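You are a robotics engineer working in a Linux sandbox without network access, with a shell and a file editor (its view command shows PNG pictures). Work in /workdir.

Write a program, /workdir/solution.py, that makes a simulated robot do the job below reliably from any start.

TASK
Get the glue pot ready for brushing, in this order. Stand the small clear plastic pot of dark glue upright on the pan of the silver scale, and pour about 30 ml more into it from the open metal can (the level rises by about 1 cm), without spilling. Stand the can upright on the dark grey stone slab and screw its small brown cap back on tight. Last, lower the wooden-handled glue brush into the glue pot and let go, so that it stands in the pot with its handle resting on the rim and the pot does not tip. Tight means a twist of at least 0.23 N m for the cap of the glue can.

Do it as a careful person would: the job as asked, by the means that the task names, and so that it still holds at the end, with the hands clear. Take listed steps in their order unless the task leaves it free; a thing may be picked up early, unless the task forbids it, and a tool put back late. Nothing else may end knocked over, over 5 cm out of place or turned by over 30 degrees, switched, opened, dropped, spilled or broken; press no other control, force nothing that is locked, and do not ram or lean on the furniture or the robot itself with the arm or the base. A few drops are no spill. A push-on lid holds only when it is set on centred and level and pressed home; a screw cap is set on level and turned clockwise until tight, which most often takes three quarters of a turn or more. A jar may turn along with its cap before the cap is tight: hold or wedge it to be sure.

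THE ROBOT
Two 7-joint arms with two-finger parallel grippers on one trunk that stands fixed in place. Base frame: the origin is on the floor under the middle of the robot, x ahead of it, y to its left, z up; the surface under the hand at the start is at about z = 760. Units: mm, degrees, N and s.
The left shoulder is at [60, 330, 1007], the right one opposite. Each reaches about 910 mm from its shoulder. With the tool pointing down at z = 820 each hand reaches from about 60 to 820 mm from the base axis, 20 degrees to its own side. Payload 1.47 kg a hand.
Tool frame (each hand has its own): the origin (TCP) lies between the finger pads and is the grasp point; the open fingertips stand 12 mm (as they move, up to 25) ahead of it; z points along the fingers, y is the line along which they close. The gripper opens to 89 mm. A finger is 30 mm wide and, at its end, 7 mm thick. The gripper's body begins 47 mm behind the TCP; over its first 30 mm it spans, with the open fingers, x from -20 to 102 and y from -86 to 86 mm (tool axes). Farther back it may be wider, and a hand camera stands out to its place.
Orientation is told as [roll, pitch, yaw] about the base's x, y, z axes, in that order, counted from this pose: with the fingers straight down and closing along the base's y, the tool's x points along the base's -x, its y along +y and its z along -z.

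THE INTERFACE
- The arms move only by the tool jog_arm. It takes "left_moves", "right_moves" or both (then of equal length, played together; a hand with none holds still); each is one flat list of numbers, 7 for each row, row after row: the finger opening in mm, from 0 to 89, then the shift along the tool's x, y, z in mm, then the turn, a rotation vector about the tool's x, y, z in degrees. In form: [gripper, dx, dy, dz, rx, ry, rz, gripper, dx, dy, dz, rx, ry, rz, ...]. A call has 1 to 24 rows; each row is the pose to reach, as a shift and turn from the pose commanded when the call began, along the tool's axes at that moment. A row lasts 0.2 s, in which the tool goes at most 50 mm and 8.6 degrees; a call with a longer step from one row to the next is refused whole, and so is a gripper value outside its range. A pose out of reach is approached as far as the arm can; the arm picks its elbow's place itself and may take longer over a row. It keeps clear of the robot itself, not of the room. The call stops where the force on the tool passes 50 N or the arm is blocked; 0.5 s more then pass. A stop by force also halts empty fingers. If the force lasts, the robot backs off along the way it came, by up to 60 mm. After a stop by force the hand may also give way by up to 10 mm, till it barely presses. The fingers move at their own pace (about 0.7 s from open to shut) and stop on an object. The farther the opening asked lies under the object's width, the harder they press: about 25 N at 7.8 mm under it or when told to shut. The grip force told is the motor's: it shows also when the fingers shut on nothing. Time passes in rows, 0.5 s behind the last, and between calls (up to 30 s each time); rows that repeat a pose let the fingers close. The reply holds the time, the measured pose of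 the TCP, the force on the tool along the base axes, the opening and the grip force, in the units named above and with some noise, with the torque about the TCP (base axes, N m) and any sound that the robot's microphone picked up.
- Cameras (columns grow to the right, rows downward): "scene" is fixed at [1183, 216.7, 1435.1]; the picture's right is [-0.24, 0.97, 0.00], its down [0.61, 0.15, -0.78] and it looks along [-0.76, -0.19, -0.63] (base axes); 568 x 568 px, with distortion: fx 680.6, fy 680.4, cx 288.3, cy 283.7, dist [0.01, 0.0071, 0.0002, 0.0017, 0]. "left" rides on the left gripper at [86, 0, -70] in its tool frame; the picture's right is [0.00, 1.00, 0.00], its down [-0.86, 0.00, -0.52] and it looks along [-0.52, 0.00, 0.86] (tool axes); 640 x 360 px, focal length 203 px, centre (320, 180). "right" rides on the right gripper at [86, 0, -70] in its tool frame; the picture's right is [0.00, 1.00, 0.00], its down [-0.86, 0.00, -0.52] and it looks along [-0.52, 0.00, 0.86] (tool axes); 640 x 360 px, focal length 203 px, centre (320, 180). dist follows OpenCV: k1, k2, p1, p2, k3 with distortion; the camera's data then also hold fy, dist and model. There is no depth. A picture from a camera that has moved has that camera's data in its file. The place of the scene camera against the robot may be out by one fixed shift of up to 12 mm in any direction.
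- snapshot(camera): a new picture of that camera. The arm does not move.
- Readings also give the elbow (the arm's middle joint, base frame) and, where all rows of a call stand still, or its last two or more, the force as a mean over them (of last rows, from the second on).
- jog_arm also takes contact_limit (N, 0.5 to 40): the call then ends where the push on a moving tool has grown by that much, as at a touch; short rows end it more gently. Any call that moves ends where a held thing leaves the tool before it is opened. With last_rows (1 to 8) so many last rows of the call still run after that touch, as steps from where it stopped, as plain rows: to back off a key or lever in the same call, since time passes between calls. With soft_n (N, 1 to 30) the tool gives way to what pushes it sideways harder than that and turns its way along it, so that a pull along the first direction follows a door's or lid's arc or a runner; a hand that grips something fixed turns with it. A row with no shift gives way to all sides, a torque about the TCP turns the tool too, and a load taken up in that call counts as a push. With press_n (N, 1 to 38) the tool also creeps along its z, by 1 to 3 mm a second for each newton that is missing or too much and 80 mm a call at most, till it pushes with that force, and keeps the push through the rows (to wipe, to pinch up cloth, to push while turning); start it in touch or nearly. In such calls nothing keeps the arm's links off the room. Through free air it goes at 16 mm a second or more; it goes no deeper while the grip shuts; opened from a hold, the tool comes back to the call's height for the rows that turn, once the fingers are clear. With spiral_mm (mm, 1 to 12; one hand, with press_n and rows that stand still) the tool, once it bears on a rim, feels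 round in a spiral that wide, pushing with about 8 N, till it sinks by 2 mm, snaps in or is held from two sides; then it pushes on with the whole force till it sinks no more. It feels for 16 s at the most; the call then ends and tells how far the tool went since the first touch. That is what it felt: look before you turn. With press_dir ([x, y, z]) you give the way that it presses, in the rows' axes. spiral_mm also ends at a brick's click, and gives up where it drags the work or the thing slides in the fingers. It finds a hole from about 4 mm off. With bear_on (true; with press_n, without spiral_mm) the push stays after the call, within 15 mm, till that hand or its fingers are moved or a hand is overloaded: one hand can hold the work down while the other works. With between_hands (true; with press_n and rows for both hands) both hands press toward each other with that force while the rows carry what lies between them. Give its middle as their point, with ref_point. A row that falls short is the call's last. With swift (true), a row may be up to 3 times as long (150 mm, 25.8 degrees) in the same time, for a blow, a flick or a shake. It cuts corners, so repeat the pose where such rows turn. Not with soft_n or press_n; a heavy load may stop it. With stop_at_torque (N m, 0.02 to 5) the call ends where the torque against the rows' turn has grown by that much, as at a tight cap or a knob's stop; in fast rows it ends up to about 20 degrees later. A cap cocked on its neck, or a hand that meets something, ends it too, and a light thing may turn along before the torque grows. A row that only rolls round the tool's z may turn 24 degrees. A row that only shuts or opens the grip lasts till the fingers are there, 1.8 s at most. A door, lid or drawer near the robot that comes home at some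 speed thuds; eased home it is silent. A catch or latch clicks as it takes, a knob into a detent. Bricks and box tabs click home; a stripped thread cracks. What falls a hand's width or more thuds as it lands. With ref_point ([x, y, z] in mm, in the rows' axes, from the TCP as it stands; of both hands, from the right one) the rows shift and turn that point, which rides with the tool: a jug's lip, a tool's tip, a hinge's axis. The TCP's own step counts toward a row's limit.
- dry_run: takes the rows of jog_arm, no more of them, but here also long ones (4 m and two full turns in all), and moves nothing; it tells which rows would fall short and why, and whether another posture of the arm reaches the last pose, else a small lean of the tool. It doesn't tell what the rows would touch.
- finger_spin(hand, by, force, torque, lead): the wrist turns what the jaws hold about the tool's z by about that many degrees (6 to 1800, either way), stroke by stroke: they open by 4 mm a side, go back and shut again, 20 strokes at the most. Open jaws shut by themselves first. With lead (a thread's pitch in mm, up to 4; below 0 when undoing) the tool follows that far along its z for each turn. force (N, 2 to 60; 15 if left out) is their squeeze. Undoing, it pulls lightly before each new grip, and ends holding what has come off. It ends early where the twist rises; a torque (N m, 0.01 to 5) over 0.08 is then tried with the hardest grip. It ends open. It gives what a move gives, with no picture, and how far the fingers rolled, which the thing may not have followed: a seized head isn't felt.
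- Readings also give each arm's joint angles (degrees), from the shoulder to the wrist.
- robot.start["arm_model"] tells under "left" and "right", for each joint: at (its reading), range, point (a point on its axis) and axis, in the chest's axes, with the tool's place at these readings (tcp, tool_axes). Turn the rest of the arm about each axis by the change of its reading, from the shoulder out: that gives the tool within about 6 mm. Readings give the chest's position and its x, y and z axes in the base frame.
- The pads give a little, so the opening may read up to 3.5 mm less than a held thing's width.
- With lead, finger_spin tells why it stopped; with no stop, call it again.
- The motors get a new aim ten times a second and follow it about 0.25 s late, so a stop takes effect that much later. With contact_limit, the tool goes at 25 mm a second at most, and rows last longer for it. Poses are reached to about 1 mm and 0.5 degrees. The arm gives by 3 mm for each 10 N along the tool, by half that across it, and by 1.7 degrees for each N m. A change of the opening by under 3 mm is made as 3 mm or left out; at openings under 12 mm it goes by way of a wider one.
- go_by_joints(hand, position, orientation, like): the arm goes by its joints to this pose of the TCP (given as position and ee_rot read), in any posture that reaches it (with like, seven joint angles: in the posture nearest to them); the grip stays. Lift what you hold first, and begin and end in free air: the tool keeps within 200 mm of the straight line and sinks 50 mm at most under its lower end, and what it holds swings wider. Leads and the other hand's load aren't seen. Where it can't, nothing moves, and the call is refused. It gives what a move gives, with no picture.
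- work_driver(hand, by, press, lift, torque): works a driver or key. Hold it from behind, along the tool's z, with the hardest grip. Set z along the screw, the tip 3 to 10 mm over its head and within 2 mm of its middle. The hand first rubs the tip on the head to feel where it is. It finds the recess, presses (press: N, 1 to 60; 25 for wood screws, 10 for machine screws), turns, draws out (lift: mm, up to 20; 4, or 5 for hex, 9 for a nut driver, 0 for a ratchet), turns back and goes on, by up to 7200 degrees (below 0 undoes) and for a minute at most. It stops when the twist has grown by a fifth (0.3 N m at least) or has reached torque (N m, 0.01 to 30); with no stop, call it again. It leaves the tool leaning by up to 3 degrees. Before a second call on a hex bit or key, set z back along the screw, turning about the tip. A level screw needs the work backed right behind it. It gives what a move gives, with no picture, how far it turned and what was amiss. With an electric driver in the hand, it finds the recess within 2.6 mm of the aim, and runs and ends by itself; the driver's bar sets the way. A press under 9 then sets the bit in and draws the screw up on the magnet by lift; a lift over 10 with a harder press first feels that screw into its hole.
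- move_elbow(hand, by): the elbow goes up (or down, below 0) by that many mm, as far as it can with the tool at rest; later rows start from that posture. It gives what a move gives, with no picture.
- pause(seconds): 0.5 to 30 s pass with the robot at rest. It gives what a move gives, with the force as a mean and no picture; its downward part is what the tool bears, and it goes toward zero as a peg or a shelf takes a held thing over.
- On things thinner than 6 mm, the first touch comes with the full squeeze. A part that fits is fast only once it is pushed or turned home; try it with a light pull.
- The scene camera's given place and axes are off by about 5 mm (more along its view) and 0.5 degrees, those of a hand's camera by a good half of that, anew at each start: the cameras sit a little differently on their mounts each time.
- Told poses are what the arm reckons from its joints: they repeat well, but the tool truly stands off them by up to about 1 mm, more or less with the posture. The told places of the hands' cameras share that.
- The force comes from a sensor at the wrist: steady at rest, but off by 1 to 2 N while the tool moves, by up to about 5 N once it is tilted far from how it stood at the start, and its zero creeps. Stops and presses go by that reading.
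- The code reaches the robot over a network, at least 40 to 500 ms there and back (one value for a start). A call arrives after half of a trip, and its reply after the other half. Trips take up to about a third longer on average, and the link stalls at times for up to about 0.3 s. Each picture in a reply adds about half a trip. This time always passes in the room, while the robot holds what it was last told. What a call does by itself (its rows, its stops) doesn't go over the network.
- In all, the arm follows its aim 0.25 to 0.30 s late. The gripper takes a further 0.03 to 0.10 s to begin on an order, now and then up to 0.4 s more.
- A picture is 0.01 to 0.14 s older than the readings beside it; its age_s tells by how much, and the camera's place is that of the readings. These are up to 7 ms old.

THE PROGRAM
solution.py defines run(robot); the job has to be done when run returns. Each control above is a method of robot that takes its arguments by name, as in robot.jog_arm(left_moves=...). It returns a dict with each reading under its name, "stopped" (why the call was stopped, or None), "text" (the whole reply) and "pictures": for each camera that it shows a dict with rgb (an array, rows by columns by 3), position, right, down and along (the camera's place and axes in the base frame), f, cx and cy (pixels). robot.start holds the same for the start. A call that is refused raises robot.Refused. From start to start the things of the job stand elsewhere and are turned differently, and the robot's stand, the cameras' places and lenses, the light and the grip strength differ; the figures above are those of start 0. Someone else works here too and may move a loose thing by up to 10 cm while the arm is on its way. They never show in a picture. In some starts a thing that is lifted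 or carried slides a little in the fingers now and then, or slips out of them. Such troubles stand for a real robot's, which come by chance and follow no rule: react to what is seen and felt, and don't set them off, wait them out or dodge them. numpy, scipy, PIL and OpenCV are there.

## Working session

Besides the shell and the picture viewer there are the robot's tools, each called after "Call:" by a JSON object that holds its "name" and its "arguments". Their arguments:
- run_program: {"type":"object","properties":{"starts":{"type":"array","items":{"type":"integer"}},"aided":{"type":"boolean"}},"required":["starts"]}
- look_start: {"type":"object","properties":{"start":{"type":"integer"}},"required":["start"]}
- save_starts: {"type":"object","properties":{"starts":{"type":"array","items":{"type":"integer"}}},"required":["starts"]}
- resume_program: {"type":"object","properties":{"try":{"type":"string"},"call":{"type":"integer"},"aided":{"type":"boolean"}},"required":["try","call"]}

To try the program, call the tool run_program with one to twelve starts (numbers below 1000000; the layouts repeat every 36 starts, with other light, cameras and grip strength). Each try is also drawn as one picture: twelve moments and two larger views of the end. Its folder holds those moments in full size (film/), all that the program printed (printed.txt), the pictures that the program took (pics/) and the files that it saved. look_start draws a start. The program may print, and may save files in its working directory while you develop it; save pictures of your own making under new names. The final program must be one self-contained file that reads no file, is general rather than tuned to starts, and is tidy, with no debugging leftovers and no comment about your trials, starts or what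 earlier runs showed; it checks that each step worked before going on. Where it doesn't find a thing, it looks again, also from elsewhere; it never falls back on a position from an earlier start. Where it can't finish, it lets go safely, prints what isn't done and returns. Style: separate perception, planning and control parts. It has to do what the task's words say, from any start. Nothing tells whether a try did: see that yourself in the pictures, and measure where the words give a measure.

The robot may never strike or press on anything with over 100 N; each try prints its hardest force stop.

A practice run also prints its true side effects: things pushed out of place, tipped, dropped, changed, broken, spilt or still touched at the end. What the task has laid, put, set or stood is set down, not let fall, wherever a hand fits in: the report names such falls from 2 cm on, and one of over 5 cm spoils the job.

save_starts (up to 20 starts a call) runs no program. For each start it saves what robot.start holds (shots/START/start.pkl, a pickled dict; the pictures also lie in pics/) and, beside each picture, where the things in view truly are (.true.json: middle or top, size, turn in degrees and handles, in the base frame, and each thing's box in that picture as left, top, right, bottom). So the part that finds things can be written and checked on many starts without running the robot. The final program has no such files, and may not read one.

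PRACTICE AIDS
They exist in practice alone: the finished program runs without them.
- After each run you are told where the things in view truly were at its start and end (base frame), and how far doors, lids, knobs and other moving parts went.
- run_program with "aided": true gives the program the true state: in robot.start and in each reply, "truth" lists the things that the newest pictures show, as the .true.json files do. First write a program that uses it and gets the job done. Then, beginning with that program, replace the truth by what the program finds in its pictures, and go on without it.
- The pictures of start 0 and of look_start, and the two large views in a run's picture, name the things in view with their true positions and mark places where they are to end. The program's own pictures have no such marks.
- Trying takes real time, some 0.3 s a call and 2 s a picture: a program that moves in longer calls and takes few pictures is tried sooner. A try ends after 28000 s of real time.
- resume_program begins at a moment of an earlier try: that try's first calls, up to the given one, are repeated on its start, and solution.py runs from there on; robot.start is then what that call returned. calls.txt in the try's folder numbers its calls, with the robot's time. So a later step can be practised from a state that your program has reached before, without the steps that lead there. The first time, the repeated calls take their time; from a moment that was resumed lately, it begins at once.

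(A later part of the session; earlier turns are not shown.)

View /tmp/s.png

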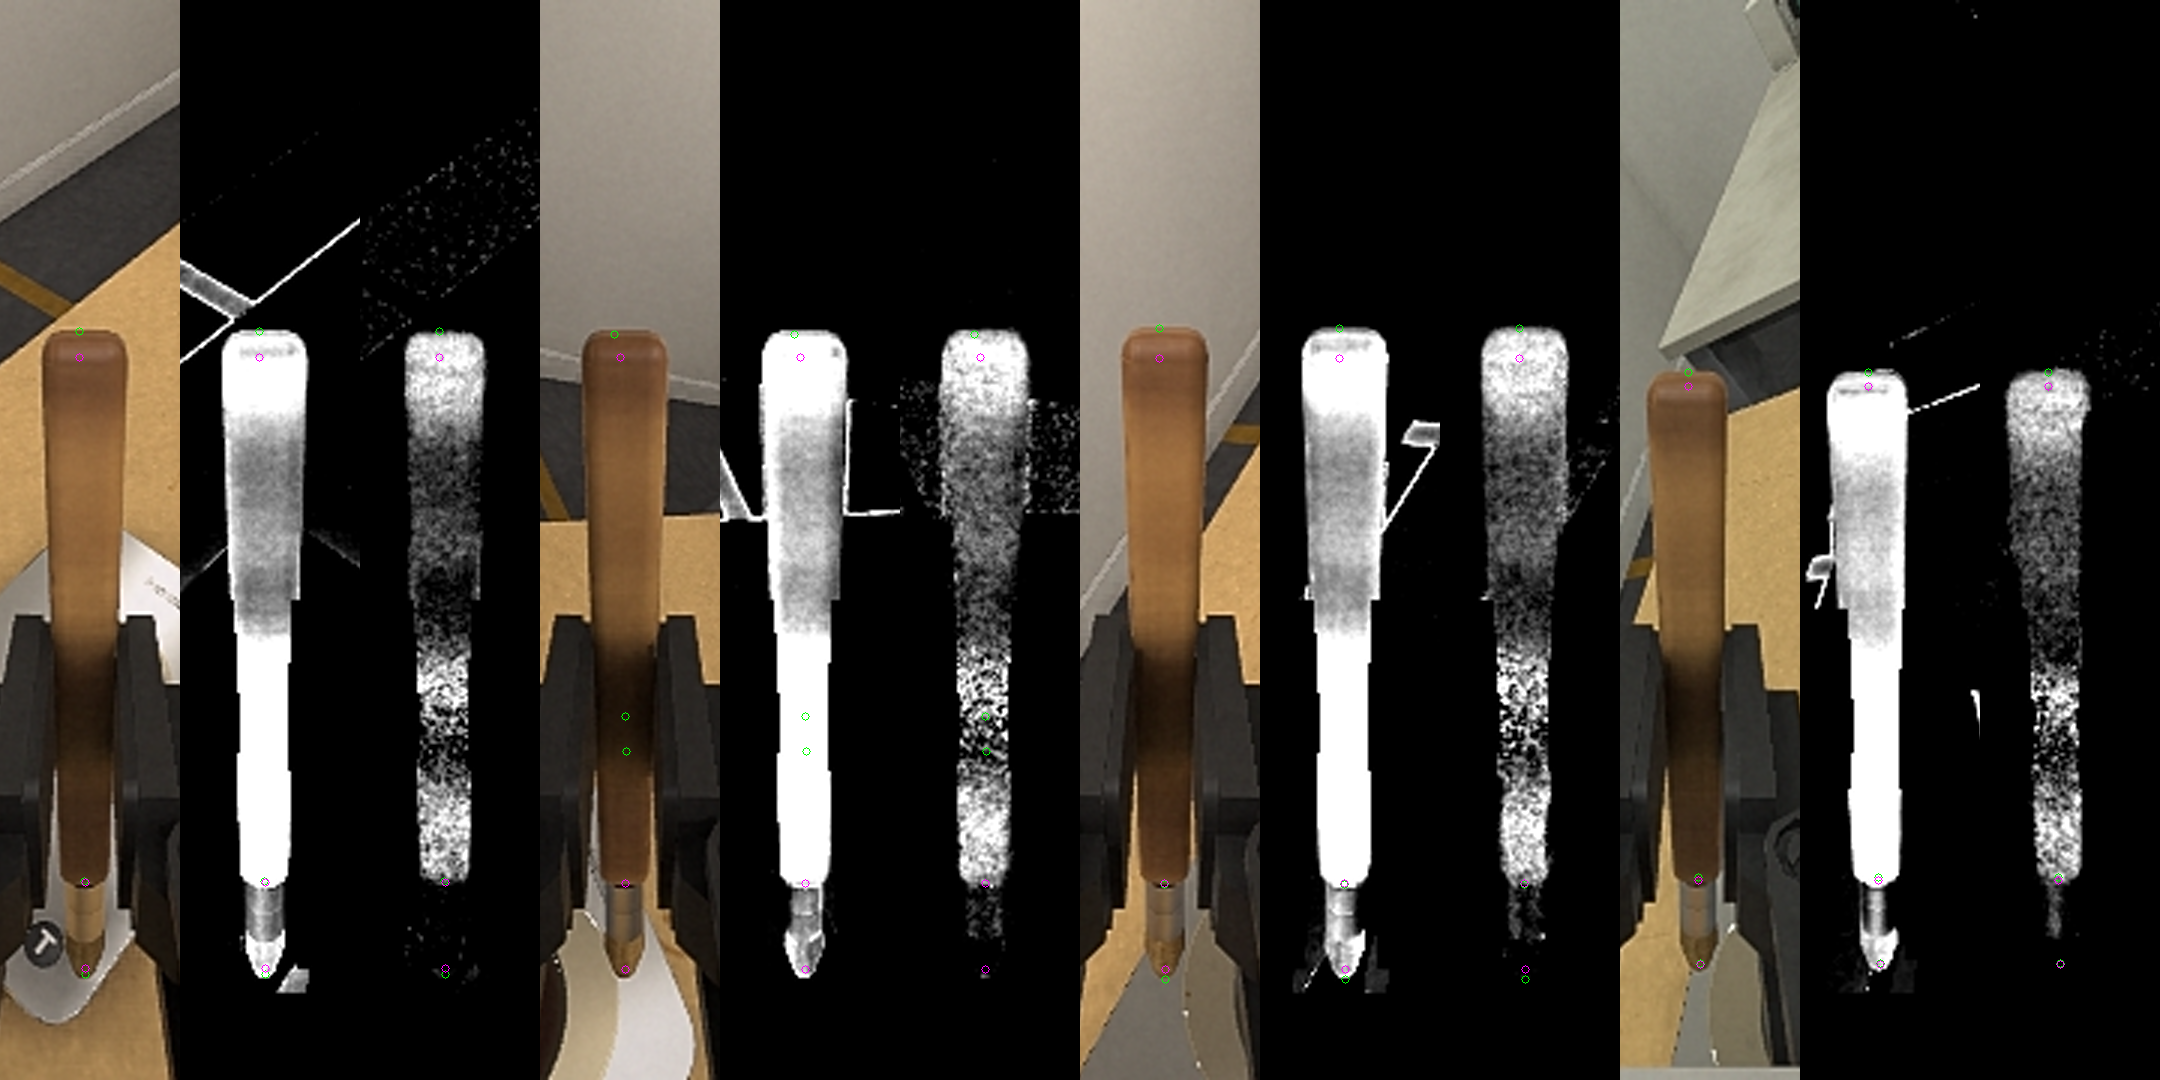

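```bash
cd /workdir && wc -l src/*.py && cat src/p0_head.py src/p1_perception.py
```

```text
  113 src/p0_head.py
  388 src/p1_perception.py
  424 src/p2_planning.py
  535 src/p3_control.py
 1460 total
"""Gets the glue pot ready for brushing.

The pot goes on the scale and is topped up from the can, by the scale's display. The can goes on
the slab and is capped. The brush is stood in the pot. Units: mm, degrees, N, g and s.
"""
import itertools
import warnings
from collections import namedtuple
from dataclasses import dataclass
from functools import partial

import cv2
import numpy as np
from scipy.ndimage import map_coordinates
from scipy.spatial.transform import Rotation

# ======================================================================================
# Sizes and geometry
# ======================================================================================

TABLE = 760.0
POT_RADIUS, POT_HEIGHT = 34.0, 62.0
CAN_RADIUS, CAN_HEIGHT, NECK_RADIUS = 43.0, 166.0, 16.0
CAP_RADIUS, CAP_HEIGHT, CAP_SEAT = 18.5, 15.0, 154.0  # its seat is over the can's foot
BRUSH_LENGTH, BRUSH_RADIUS = 170.0, 5.5
BRUSH_TIP = np.array([-31.0, 0.0, BRUSH_RADIUS])  # from under the ferrule, x toward the handle
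SLAB_HALF, SLAB_TOP = (100.0, 100.0), TABLE + 30
SCALE_HALF, PAN_HALF, PAN_TOP = (110.0, 85.0), (70.0, 70.0), TABLE + 18
PAN_MIDDLE, DISPLAY_MIDDLE, TARE_BUTTON = (18, 0, 18), (-86, 0, 18.5), (-86, -55, 0)

UP = np.array([0.0, 0.0, 1.0])
FINGERS_DOWN = np.diag([-1.0, 1.0, -1.0])
CAMERA_IN_TOOL = np.array([86.0, 0.0, -70.0])

Pose = namedtuple("Pose", "place axes")
"""A place (..., 3) and a rotation matrix (..., 3, 3); leading dimensions list alternatives."""


def vector(*parts):
    return np.stack(np.broadcast_arrays(*parts), -1).astype(float)


def heading(azimuth):
    return vector(np.cos(np.radians(azimuth)), np.sin(np.radians(azimuth)), 0)


def azimuth_of(direction):
    return np.degrees(np.arctan2(direction[..., 1], direction[..., 0]))


def turn(axis, degrees):
    rotvec = np.asarray(axis, float) * np.radians(degrees)[..., None]
    return Rotation.from_rotvec(rotvec.reshape(-1, 3)).as_matrix().reshape(rotvec.shape + (3,))


def turn_between(axes, other):
    """The rotation vector, along the first axes, that turns them into the others."""
    return Rotation.from_matrix(inverse(axes) @ other).as_rotvec(degrees=True)


def inverse(axes):
    return np.swapaxes(axes, -1, -2)


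def rotate(axes, direction):
    return (axes @ np.asarray(direction, float)[..., None])[..., 0]


def point_of(pose, local):
    return pose.place + rotate(pose.axes, local)


def shifted(pose, by):
    return Pose(pose.place + by, pose.axes)


def tool_axes(azimuth, tilt, roll=0.0):
    """Fingers tilted from straight down toward an azimuth; at roll 0 the camera is on top."""
    return turn(UP, azimuth) @ turn([0, -1, 0], tilt) @ FINGERS_DOWN @ turn(UP, roll + 180.0)


def carrying(thing, in_tool):
    """The tool pose that brings a held thing, which sits at in_tool, to the pose thing."""
    axes = thing.axes @ inverse(in_tool.axes)
    return Pose(thing.place - rotate(axes, in_tool.place), axes)


def seen_from(tool, thing):
    return Pose(rotate(inverse(tool.axes), thing.place - tool.place),
                inverse(tool.axes) @ thing.axes)


def composed(tool, in_tool):
    return Pose(point_of(tool, in_tool.place), tool.axes @ in_tool.axes)


def at_height(place, height):
    return vector(place[..., 0], place[..., 1], height)


def spacing(a, b):
    """Level distance between two places."""
    return np.linalg.norm((a - b)[..., :2], axis=-1)


def grid(*ranges):
    return np.stack(np.meshgrid(*ranges, indexing="ij"), -1).reshape(-1, len(ranges))


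def ramp(value, zero, one):
    return np.clip((value - zero) / (one - zero), 0, 1)


# ======================================================================================
# Perception
# ======================================================================================

Part = namedtuple("Part", "cue points normals low high depth")
"""A convex upright prism of one colour cue; depth is how far in from its outline that holds."""
Sighting = namedtuple("Sighting", "pose score")


@dataclass(eq=False)
class Thing:
    """How a thing looks and how it is searched for. Its origin is the middle of its foot."""

    name: str
    parts: list
    step: float
    turns: tuple = (0,)
    least: float = 0.4  # the lowest score that counts as seen
    rod: bool = False


def disc(cue, radius, low, high, middle=(0, 0)):
    normals = heading(np.arange(0, 360, 15.0))[:, :2]
    return Part(cue, radius * normals + middle, normals, low, high, 0.45 * radius)


def block(cue, half, low, high, middle=(0, 0)):
    points, normals = [], []
    for axis, side in itertools.product((0, 1), (-1, 1)):
        count = 8 if half[1 - axis] >= 0.7 * half[axis] else 2
        for along in np.linspace(-0.8, 0.8, count + 2)[1:-1] * (1.0 if count == 2 else 1.25):
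            points.append(np.roll([side, along], axis) * half + middle)
            normals.append(np.roll([side, 0], axis))
    return Part(cue, np.array(points), np.array(normals), low, high, min(0.8 * min(half), 16))


def rod_end(cue, at, outward):
    normals = np.tile([outward, 0.0], (3, 1))
    return Part(cue, vector(at, [-2, 0, 2]), normals, BRUSH_RADIUS, BRUSH_RADIUS, 12)


POT = Thing("glue pot", [disc("glue", 32, 2, 23)], 6)
CAN = Thing("can", [disc("black", 15, CAN_HEIGHT, CAN_HEIGHT)], 4)
HELD_CAN = Thing("can", [disc("dark", 15, CAN_HEIGHT, CAN_HEIGHT)], 4)
CAP = Thing("cap", [disc("brown", CAP_RADIUS, 0, CAP_HEIGHT)], 5)
CAPPED_CAN = Thing("capped can", [disc("brown", CAP_RADIUS, CAP_SEAT, CAP_SEAT + CAP_HEIGHT)], 5)
SLAB = Thing("slab", [block("stone", (99, 99), 22, 27)], 12, tuple(range(0, 90, 9)), 0.35)
SCALE = Thing("scale", [block("silver", SCALE_HALF, 15, 18)], 12, tuple(range(0, 180, 9)), 0.35)
BUTTON = Thing("tare button", [disc("dark", 11, 19, 19)], 3)
BRUSH = Thing("brush", [block("grey", (12, 4.5), BRUSH_RADIUS, BRUSH_RADIUS),
                        block("wood", (63.5, 6), BRUSH_RADIUS, BRUSH_RADIUS, (75.5, 0))],
              4, tuple(range(0, 360, 4)), 0.25, rod=True)
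HANDLE = Thing("brush handle", [block("wood", (42, 6), BRUSH_RADIUS, BRUSH_RADIUS, (97, 0))],
               4, rod=True)
HELD_BRUSH = Thing("brush", [rod_end("wood", 139, 1), rod_end("brown", 12, -1)], 4, least=0.1, rod=True)


class View:
    """A picture with its camera, and maps of colour cues taken relative to the table top."""

    def __init__(self, picture, tool=None, gap=None, mount=CAMERA_IN_TOOL):
        self.picture, self.tool, self.gap = picture, tool, gap
        self.place = np.array(picture["position"]) if tool is None else point_of(tool, mount)
        self.axes = np.array([picture["right"], picture["down"], picture["along"]], float)
        self.rgb = picture["rgb"].astype(np.float32) + 2
        self.cues = self._cues()
        if tool is not None:
            hidden = self._own_hand()
            for cue in self.cues.values():
                cue[hidden] = np.nan

    def _cues(self):
        red, green, blue = np.moveaxis(self.rgb, -1, 0)
        tan = (red > 1.08 * green) & (red < 1.7 * green) & (green > 1.2 * blue) & (green > 60)
        table = np.median(self.rgb[tan], 0) if tan.sum() > 500 else np.float32([225, 175, 105])
        red, light, blue = np.moveaxis(np.log(self.rgb / table), -1, 0)
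        cool = blue - red
        redness = red - light + 0.33 * cool  # nil for the table, for grey and for any blend of them
        grey, not_scarlet = ramp(cool, 0.15, 0.45), ramp(redness, 0.46, 0.38)
        return {
            "glue": ramp(light, -0.25, -0.85) * ramp(cool, 0.55, 0.35) * not_scarlet,
            "black": ramp(light, -0.9, -1.7) * ramp(redness, 0.25, 0.15),
            "brown": ramp(redness, 0.025, 0.12) * not_scarlet,
            "stone": grey * ramp(light, 0.05, -0.15),
            "silver": grey * ramp(light, -0.65, -0.3),
            "grey": grey,
            "dark": ramp(np.exp(light), 0.8, 0.05),
            "wood": ramp(3 * redness - light, 0.0, 0.8) * (1 - grey),
        }

    def _own_hand(self):
        """Mask of the pixels that the camera's own gripper may cover."""
        mask = np.zeros(self.rgb.shape[:2], np.uint8)
        mask[332:] = 1
        half, share = self.gap / 2, self.gap / 89
        tip = 25 - 12 * share ** 3
        finger = grid([-16, 16], [half, half + 9], [tip - 44, tip])
        link = np.vstack([grid([-19, 19], [half + 2, half + 21], [tip - 42]),
                          grid([-19, 19], [0.6 * half, 54 + 34 * share], [-58])])
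        for corners, side in itertools.product((finger, link), (-1, 1)):
            outline = self.project(point_of(self.tool, corners * [1, side, 1]))
            cv2.fillConvexPoly(mask, cv2.convexHull(np.int32(np.round(outline))), 1)
        return cv2.dilate(mask, np.ones((3, 3), np.uint8)) > 0

    def project(self, points):
        picture = self.picture
        x, y, depth = np.moveaxis((points - self.place) @ self.axes.T, -1, 0)
        x, y = (np.where(depth > 5, part / np.maximum(depth, 5), 5.0) for part in (x, y))
        if picture.get("dist") is not None:
            k1, k2, p1, p2, k3 = picture["dist"]
            r2 = np.minimum(x * x + y * y, 1.0)
            gain = 1 + r2 * (k1 + r2 * (k2 + r2 * k3))
            x, y = (x * gain + 2 * p1 * x * y + p2 * (r2 + 2 * x * x),
                    y * gain + 2 * p2 * x * y + p1 * (r2 + 2 * y * y))
        return vector(picture["f"] * x + picture["cx"] - 0.5,
                      (picture.get("fy") or picture["f"]) * y + picture["cy"] - 0.5)

    def sample(self, image, points):
        """Values of an image of this view at points in space; NaN outside it."""
        column, row = np.moveaxis(self.project(points), -1, 0)
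        return map_coordinates(image, [row, column], order=1, cval=np.nan)

    def pixel_size(self, place):
        return np.linalg.norm(place - self.place) / self.picture["f"]


def refine(score_of, start, span, rounds):
    """Climbs a score on shrinking grids; score_of takes rows of parameters and the grid's scale."""
    best = np.array(start, float)
    steps = grid(*[np.linspace(-1, 1, 7) if width else [0.0] for width in span])
    for scale in 0.55 ** np.arange(rounds):
        trials = best + steps * span * scale
        scores = score_of(trials, scale)
        best = trials[scores >= scores.max() - 1e-3].mean(0)
    return best


def camera_offset(views):
    """How far a hand's camera sits from its told place, in tool axes, by its open fingers."""
    def edge_contrast(view, offsets):
        half, light = view.gap / 2, np.log(view.rgb.mean(-1))
        edges = [((-15, half, -21), (-15, half, 7), (-1, -1, 0)),
                 ((-11, half, 11.5), (10, half, 11.5), (0, -1, 1)),
                 ((15, half + 2.5, 11), (15, half + 6, 11), (1, 0, 1)),
                 ((15, half + 7, -3), (15, half + 7, 7), (1, 1, 0)),
                 ((15, half + 8, -21), (15, half + 8, -9), (1, 1, 0))]
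        total = 0.0
        for (start, end, outward), side in itertools.product(edges, (-1, 1)):
            points = np.linspace(start, end, 8) + np.multiply.outer([-1, -0.4, 0.4, 1], outward)[:, None]
            values = view.sample(light, point_of(view.tool, points * [1, side, 1])
                                 - (offsets @ view.tool.axes.T)[:, None, None])
            total += np.clip(values[:, 2:].mean(1) - values[:, :2].mean(1), -1, 2).mean(1)
        return total

    def score_of(offsets, _=None):
        return sum(edge_contrast(view, offsets) for view in views)

    coarse = grid(*[np.arange(-7, 7.1, 1.4)] * 3)
    return refine(score_of, coarse[score_of(coarse).argmax()], [1.5] * 3, 4)


def contrast(view, part, poses, reach):
    """For each pose: how much stronger the part's cue is inside its outline than outside."""
    eye = rotate(inverse(poses.axes), view.place - poses.place)
    facing = ((eye[:, None, :2] - part.points) * part.normals).sum(-1) > 0
    reach = min(max(reach, 2.2 * view.pixel_size(poses.place.mean(0))), part.depth)
    rings = part.points + reach * np.multiply.outer([-1, -0.4, 0.4, 1], part.normals)
    local = vector(rings[..., 0], rings[..., 1], np.where(facing, part.low, part.high)[:, None])
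    points = poses.place[:, None, None] + local @ inverse(poses.axes)[:, None]
    values = view.sample(view.cues[part.cue], points)
    step = values[:, :2].mean(1) - values[:, 2:].mean(1)
    return np.nansum(step, 1) / np.maximum((~np.isnan(step)).sum(1), 0.6 * len(part.points))


def rolled_toward(view, poses):
    """Poses of a round rod, rolled about its length until its top faces the camera."""
    middle, along = point_of(poses, BRUSH_RADIUS * UP), poses.axes[..., 0]
    side = np.cross(view.place - middle, along)
    side /= np.linalg.norm(side, axis=-1, keepdims=True)
    top = np.cross(along, side)
    return Pose(middle - BRUSH_RADIUS * top, np.stack([along, side, top], -1))


def match(views, thing, poses, reach):
    """How well a thing at each pose agrees with each view, from 0 to 1."""
    shown = [rolled_toward(view, poses) if thing.rod else poses for view in views]
    scores = np.array([[contrast(view, part, as_shown, reach) for part in thing.parts]
                       for view, as_shown in zip(views, shown)])
    return (scores.mean(1) + scores.min(1)) / 2


def judged(views, thing, pose):
    """A pose with its score, by the two views that agree with it best."""
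    scores = match(views, thing, Pose(pose.place[None], pose.axes[None]), 1.6 * thing.step)[:, 0]
    return Sighting(pose, np.sort(scores)[-2:].mean())


def standing(parameters, level):
    x, y, yaw = np.moveaxis(np.asarray(parameters, float), -1, 0)
    return Pose(vector(x, y, level), turn(UP, yaw))


def find_standing(views, thing, level, near=None, within=None):
    """The best sighting of a thing that stands on a level, near a place or anywhere in reach."""
    if near is None:
        places = grid(np.arange(290, 960, thing.step), np.arange(-470, 470, thing.step))
    else:
        places = near[:2] + grid(*[np.arange(-within, within + 1, thing.step)] * 2)
    first = thing.parts[0]
    reaches = np.abs((first.points * first.normals).sum(1))
    probes = heading(np.arange(0, 360, 45.0)) * [[[0.6 * reaches.min()]], [[1.5 * reaches.max()]]]
    probes = vector(*places.T, level + first.high)[:, None, None] + probes
    values = np.sort(np.nan_to_num([view.sample(view.cues[first.cue], probes) for view in views]))
    promise = values[:, :, 0].mean(-1) - (values[:, :, 1].mean(-1) + values[:, :, 1, -2]) / 2
    likely = places[np.argsort(-np.maximum(promise, 0).sum(0))[:120]]
    trials = np.array([(*place, yaw) for place in likely for yaw in thing.turns])

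    def score_of(rows, scale):
        return match(views, thing, standing(rows, level), 1.6 * thing.step * scale).mean(0)

    spin = thing.turns[1] if len(thing.turns) > 1 else 0
    best = refine(score_of, trials[score_of(trials, 1).argmax()], [thing.step, thing.step, spin], 6)
    return judged(views, thing, standing(best, level))


def facing_display(views, scale):
    """Of a scale's two possible poses, the one that has the tare button in its place."""
    poses = [scale, Pose(scale.place, scale.axes @ turn(UP, 180))]
    scores = [find_standing(views, BUTTON, TABLE, point_of(pose, TARE_BUTTON), 9).score for pose in poses]
    return poses[int(np.argmax(scores))]


Freedom = namedtuple("Freedom", "point bounds")
"""Bounds on how far a point of a held thing shifts along x, y and z, and how it turns about y."""


def find_held(view, thing, grasped, freedom):
    """Where a thing sits in the tool now, given how it was grasped."""
    def in_tool(rows):
        axes = turn([0, 1, 0], rows[..., 3]) @ grasped.axes
        point = point_of(grasped, freedom.point) + rows[..., :3]
        return Pose(point - rotate(axes, freedom.point), axes)

    def score_of(rows, scale):
        scores = match([view], thing, composed(view.tool, in_tool(rows)), 1.6 * thing.step * scale)[0]
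        return scores - 0.002 * np.abs(rows[:, 3])

    trials = grid(*(np.arange(low, high + 1, 4.0) for low, high in freedom.bounds))
    span = [min(high - low, 4) for low, high in freedom.bounds]
    best = refine(score_of, trials[score_of(trials, 1).argmax()], span, 6)
    return Sighting(in_tool(best), score_of(best[None], 1)[0])


def find_leaning(views, pot, toward):
    """The best sighting of the brush as it leans in the pot, more or less toward an azimuth."""
    azimuths = toward + np.arange(-75, 76, 2.5)
    azimuth, lean, inset = grid(azimuths, np.arange(31, 48, 2.0), [18, 22, 26, 30]).T
    axes = turn(UP, azimuth) @ turn([0, 1, 0], lean - 90)
    tips = pot.place + 6 * UP - inset[:, None] * heading(azimuth)
    poses = Pose(tips - rotate(axes, BRUSH_TIP), axes)
    scores = match(views, HANDLE, poses, 1.6 * HANDLE.step).max(0)
    best = scores.argmax()
    return Sighting(Pose(poses.place[best], poses.axes[best]), scores[best])


FONT = """
..+####+... ....+++.... ..++###+... ..++###+... .....+##+.. .########+.
.+######+.. ..+####.... .+#######+. .+#######.. ....+###+.. .###++#+#+.
.###..+##.. .+#####.... .###..+##+. +##+..+##+. ...++###+.. .##+.......
+##+...##+. .++.+##.... +##+...###. ++++...##+. ...++###+.. .##+.......
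+##....##+. ....+##.... .......##+. .......##+. ..+#+++#+.. .##+.++....
+##....##+. ....+##.... ......+##+. ......+#+.. .+#++++#+.. +#######+..
+##....###. ....+##.... .....+##+.. ...+####... .+#+..+#+.. +########+.
+##....###. ....+##.... ....+###... ...++###+.. +++...+#+.. +##+...###.
+##....##+. ....+##.... ...+##+.... ......+##+. +++..+##+.. .......+##.
+##....##+. ....+##.... ..+##+..... .......+##. ##########+ .......+##+
+##+...##+. ....+##.... .+##+...... +#+....+##. +#########+ .++....+##.
.###..+##.. ....+##+... +###+.++++. +##+..+##+. ......##+.. +##+..+##+.
.+######+.. .+########+ +#########. .+#######+. ......##+.. .########..
..+####+... .+########+ +#########. ..+####+... ......##+.. ..+####+...

...+####... ##########. ..+++##++.. ..+#####+.. ...........
..#######.. +#########. .+#######+. .+#######+. ...........
.+##+.+##+. ......+##+. .+##...###. .##+..+###. ...........
.##+...++.. ......+##.. .##+...+##. +##+...+##. ..+++++.+++
+##........ .....+##+.. .##+...+##. +##+...+##. .+#####+##+
+##+++++... .....##+... ..##+.+##+. +##+...+##+ .###..+###+
+########.. ....+##.... ..+#####+.. +###+.+###+ +##+...+##+
+###..+##+. ....##+.... ..##++###+. .+########+ +##+...+##+
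+##+...+##. ...+##+.... .##+...+##. ..+###++##+ +##....+##+
+##....+##. ...###..... .##+...+##+ .......+##. +##....+##+
+##+...+##. ..+###..... .##+...+##+ .+++...+##. +##+...+##+
.###..+##+. ..+##+..... .###...+##. .###++###+. .###+.+###+
.+#######.. ..+##...... .+###++##+. .+######+.. .+########+
..+####++.. ..###...... ..+#####+.. ..++##++... ..+##+..##+
........... ........... ........... ........... .......+##+
........... ........... ........... ........... .##+...+##.
........... ........... ........... ........... .+###+###+.
........... ........... ........... ........... ..+####++..
"""


def glyph_images():
    """The display's signs 0 to 9 and g, at two pixels a millimetre."""
    images = []
    for rows in FONT.strip().split("\n\n"):
        for glyph in zip(*(row.split() for row in rows.splitlines())):
            ink = np.float32([[".+#".index(mark) / 2 for mark in row] for row in glyph])
            ink = np.pad(ink, ((1, 19 - len(ink)), (0, 0)))
            images.append(cv2.GaussianBlur(cv2.resize(ink, None, fx=2, fy=2), (0, 0), 0.7))
    return images


def read_display(view, scale):
    """The grams that the scale shows, or None where they can't be read."""
    across, down = np.meshgrid(np.arange(-52, 52, 0.5), np.arange(-30, 30, 0.5))
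    points = point_of(scale, DISPLAY_MIDDLE + vector(-down, -across, 0))
    image = np.nan_to_num(view.sample(view.rgb[..., 1], points))
    paper = cv2.morphologyEx(cv2.GaussianBlur(image, (0, 0), 1), cv2.MORPH_CLOSE, np.ones((15, 15)))
    ink = np.clip(1 - image / (paper + 1), 0, 1).astype(np.float32)
    fits = np.array([cv2.dilate(cv2.matchTemplate(ink, glyph, cv2.TM_CCOEFF_NORMED), np.ones((3, 3)))
                     for glyph in glyph_images()])
    digit, unit = fits[:10].max(0), fits[10]
    total = unit[:, 78:] + digit[:, 44:-34] + digit[:, 22:-56]
    row, column = np.unravel_index(total.argmax(), total.shape)
    cells = fits[:10, row][:, [column, column + 22, column + 44]]
    inked = [ink[row + 2:row + 30, left + 2:left + 20].mean() for left in (column, column + 44)]
    if inked[0] < 0.25 * inked[1]:
        cells = cells[:, 1:]
    if cells.max(0).min() < 0.7:
        return None
    return int("".join(str(figure) for figure in cells.argmax(0)))


Obstacle = namedtuple("Obstacle", "top half radius")
"""An upright box with rounded corners, from the floor to the pose of its top."""


def rests_within(place, pose, half, margin=0.0):
    local = rotate(inverse(pose.axes), place - pose.place)
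    return bool(np.all(np.abs(local[:2]) <= np.array(half) - margin))


class Bench(dict):
    """The pose at which each thing was last seen."""

    PLATFORMS = {SCALE: (SCALE_HALF, PAN_TOP), SLAB: (SLAB_HALF, SLAB_TOP)}
    BULK = [  # top of its middle, half sides, radius of its corners
        (POT, (0, 0, POT_HEIGHT), (0, 0), POT_RADIUS),
        (CAN, (0, 0, 135), (0, 0), CAN_RADIUS),
        (CAN, (0, 0, CAP_SEAT + CAP_HEIGHT), (0, 0), NECK_RADIUS),
        (SCALE, (0, 0, PAN_TOP - TABLE), SCALE_HALF, 0),
        (SLAB, (0, 0, SLAB_TOP - TABLE), SLAB_HALF, 0),
        (BRUSH, (BRUSH_TIP[0] + BRUSH_LENGTH / 2, 0, 11), (BRUSH_LENGTH / 2 - 8, 0), 4),
    ]

    @property
    def pan(self):
        return Pose(point_of(self[SCALE], PAN_MIDDLE), self[SCALE].axes)

    @property
    def pot_on_pan(self):
        return rests_within(self[POT].place, self.pan, PAN_HALF, POT_RADIUS)

    @property
    def can_on_slab(self):
        return rests_within(self[CAN].place, self[SLAB], SLAB_HALF, CAN_RADIUS - 4)

    def level_at(self, place):
        tops = [top for platform, (half, top) in self.PLATFORMS.items()
                if rests_within(place, self[platform], half)]
        return max(tops, default=TABLE)

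    def search(self, views, thing):
        """The best sighting of a thing on the table or, if it is a loose one, on scale or slab."""
        sighting = find_standing(views, thing, TABLE)
        if thing is SCALE:
            return Sighting(facing_display(views, sighting.pose), sighting.score)
        if thing is SLAB:
            return sighting
        sightings = [sighting] + [find_standing(views, thing, top, self[platform].place, 120)
                                  for platform, (_, top) in self.PLATFORMS.items()]
        supported = [each for each in sightings if self.level_at(each.pose.place) == each.pose.place[2]]
        return max(supported, key=lambda each: each.score, default=Sighting(sighting.pose, 0.0))

    def obstacles(self, *without):
        return [Obstacle(Pose(point_of(self[thing], top), self[thing].axes), half, radius)
                for thing, top, half, radius in self.BULK if thing in self and thing not in without]
```

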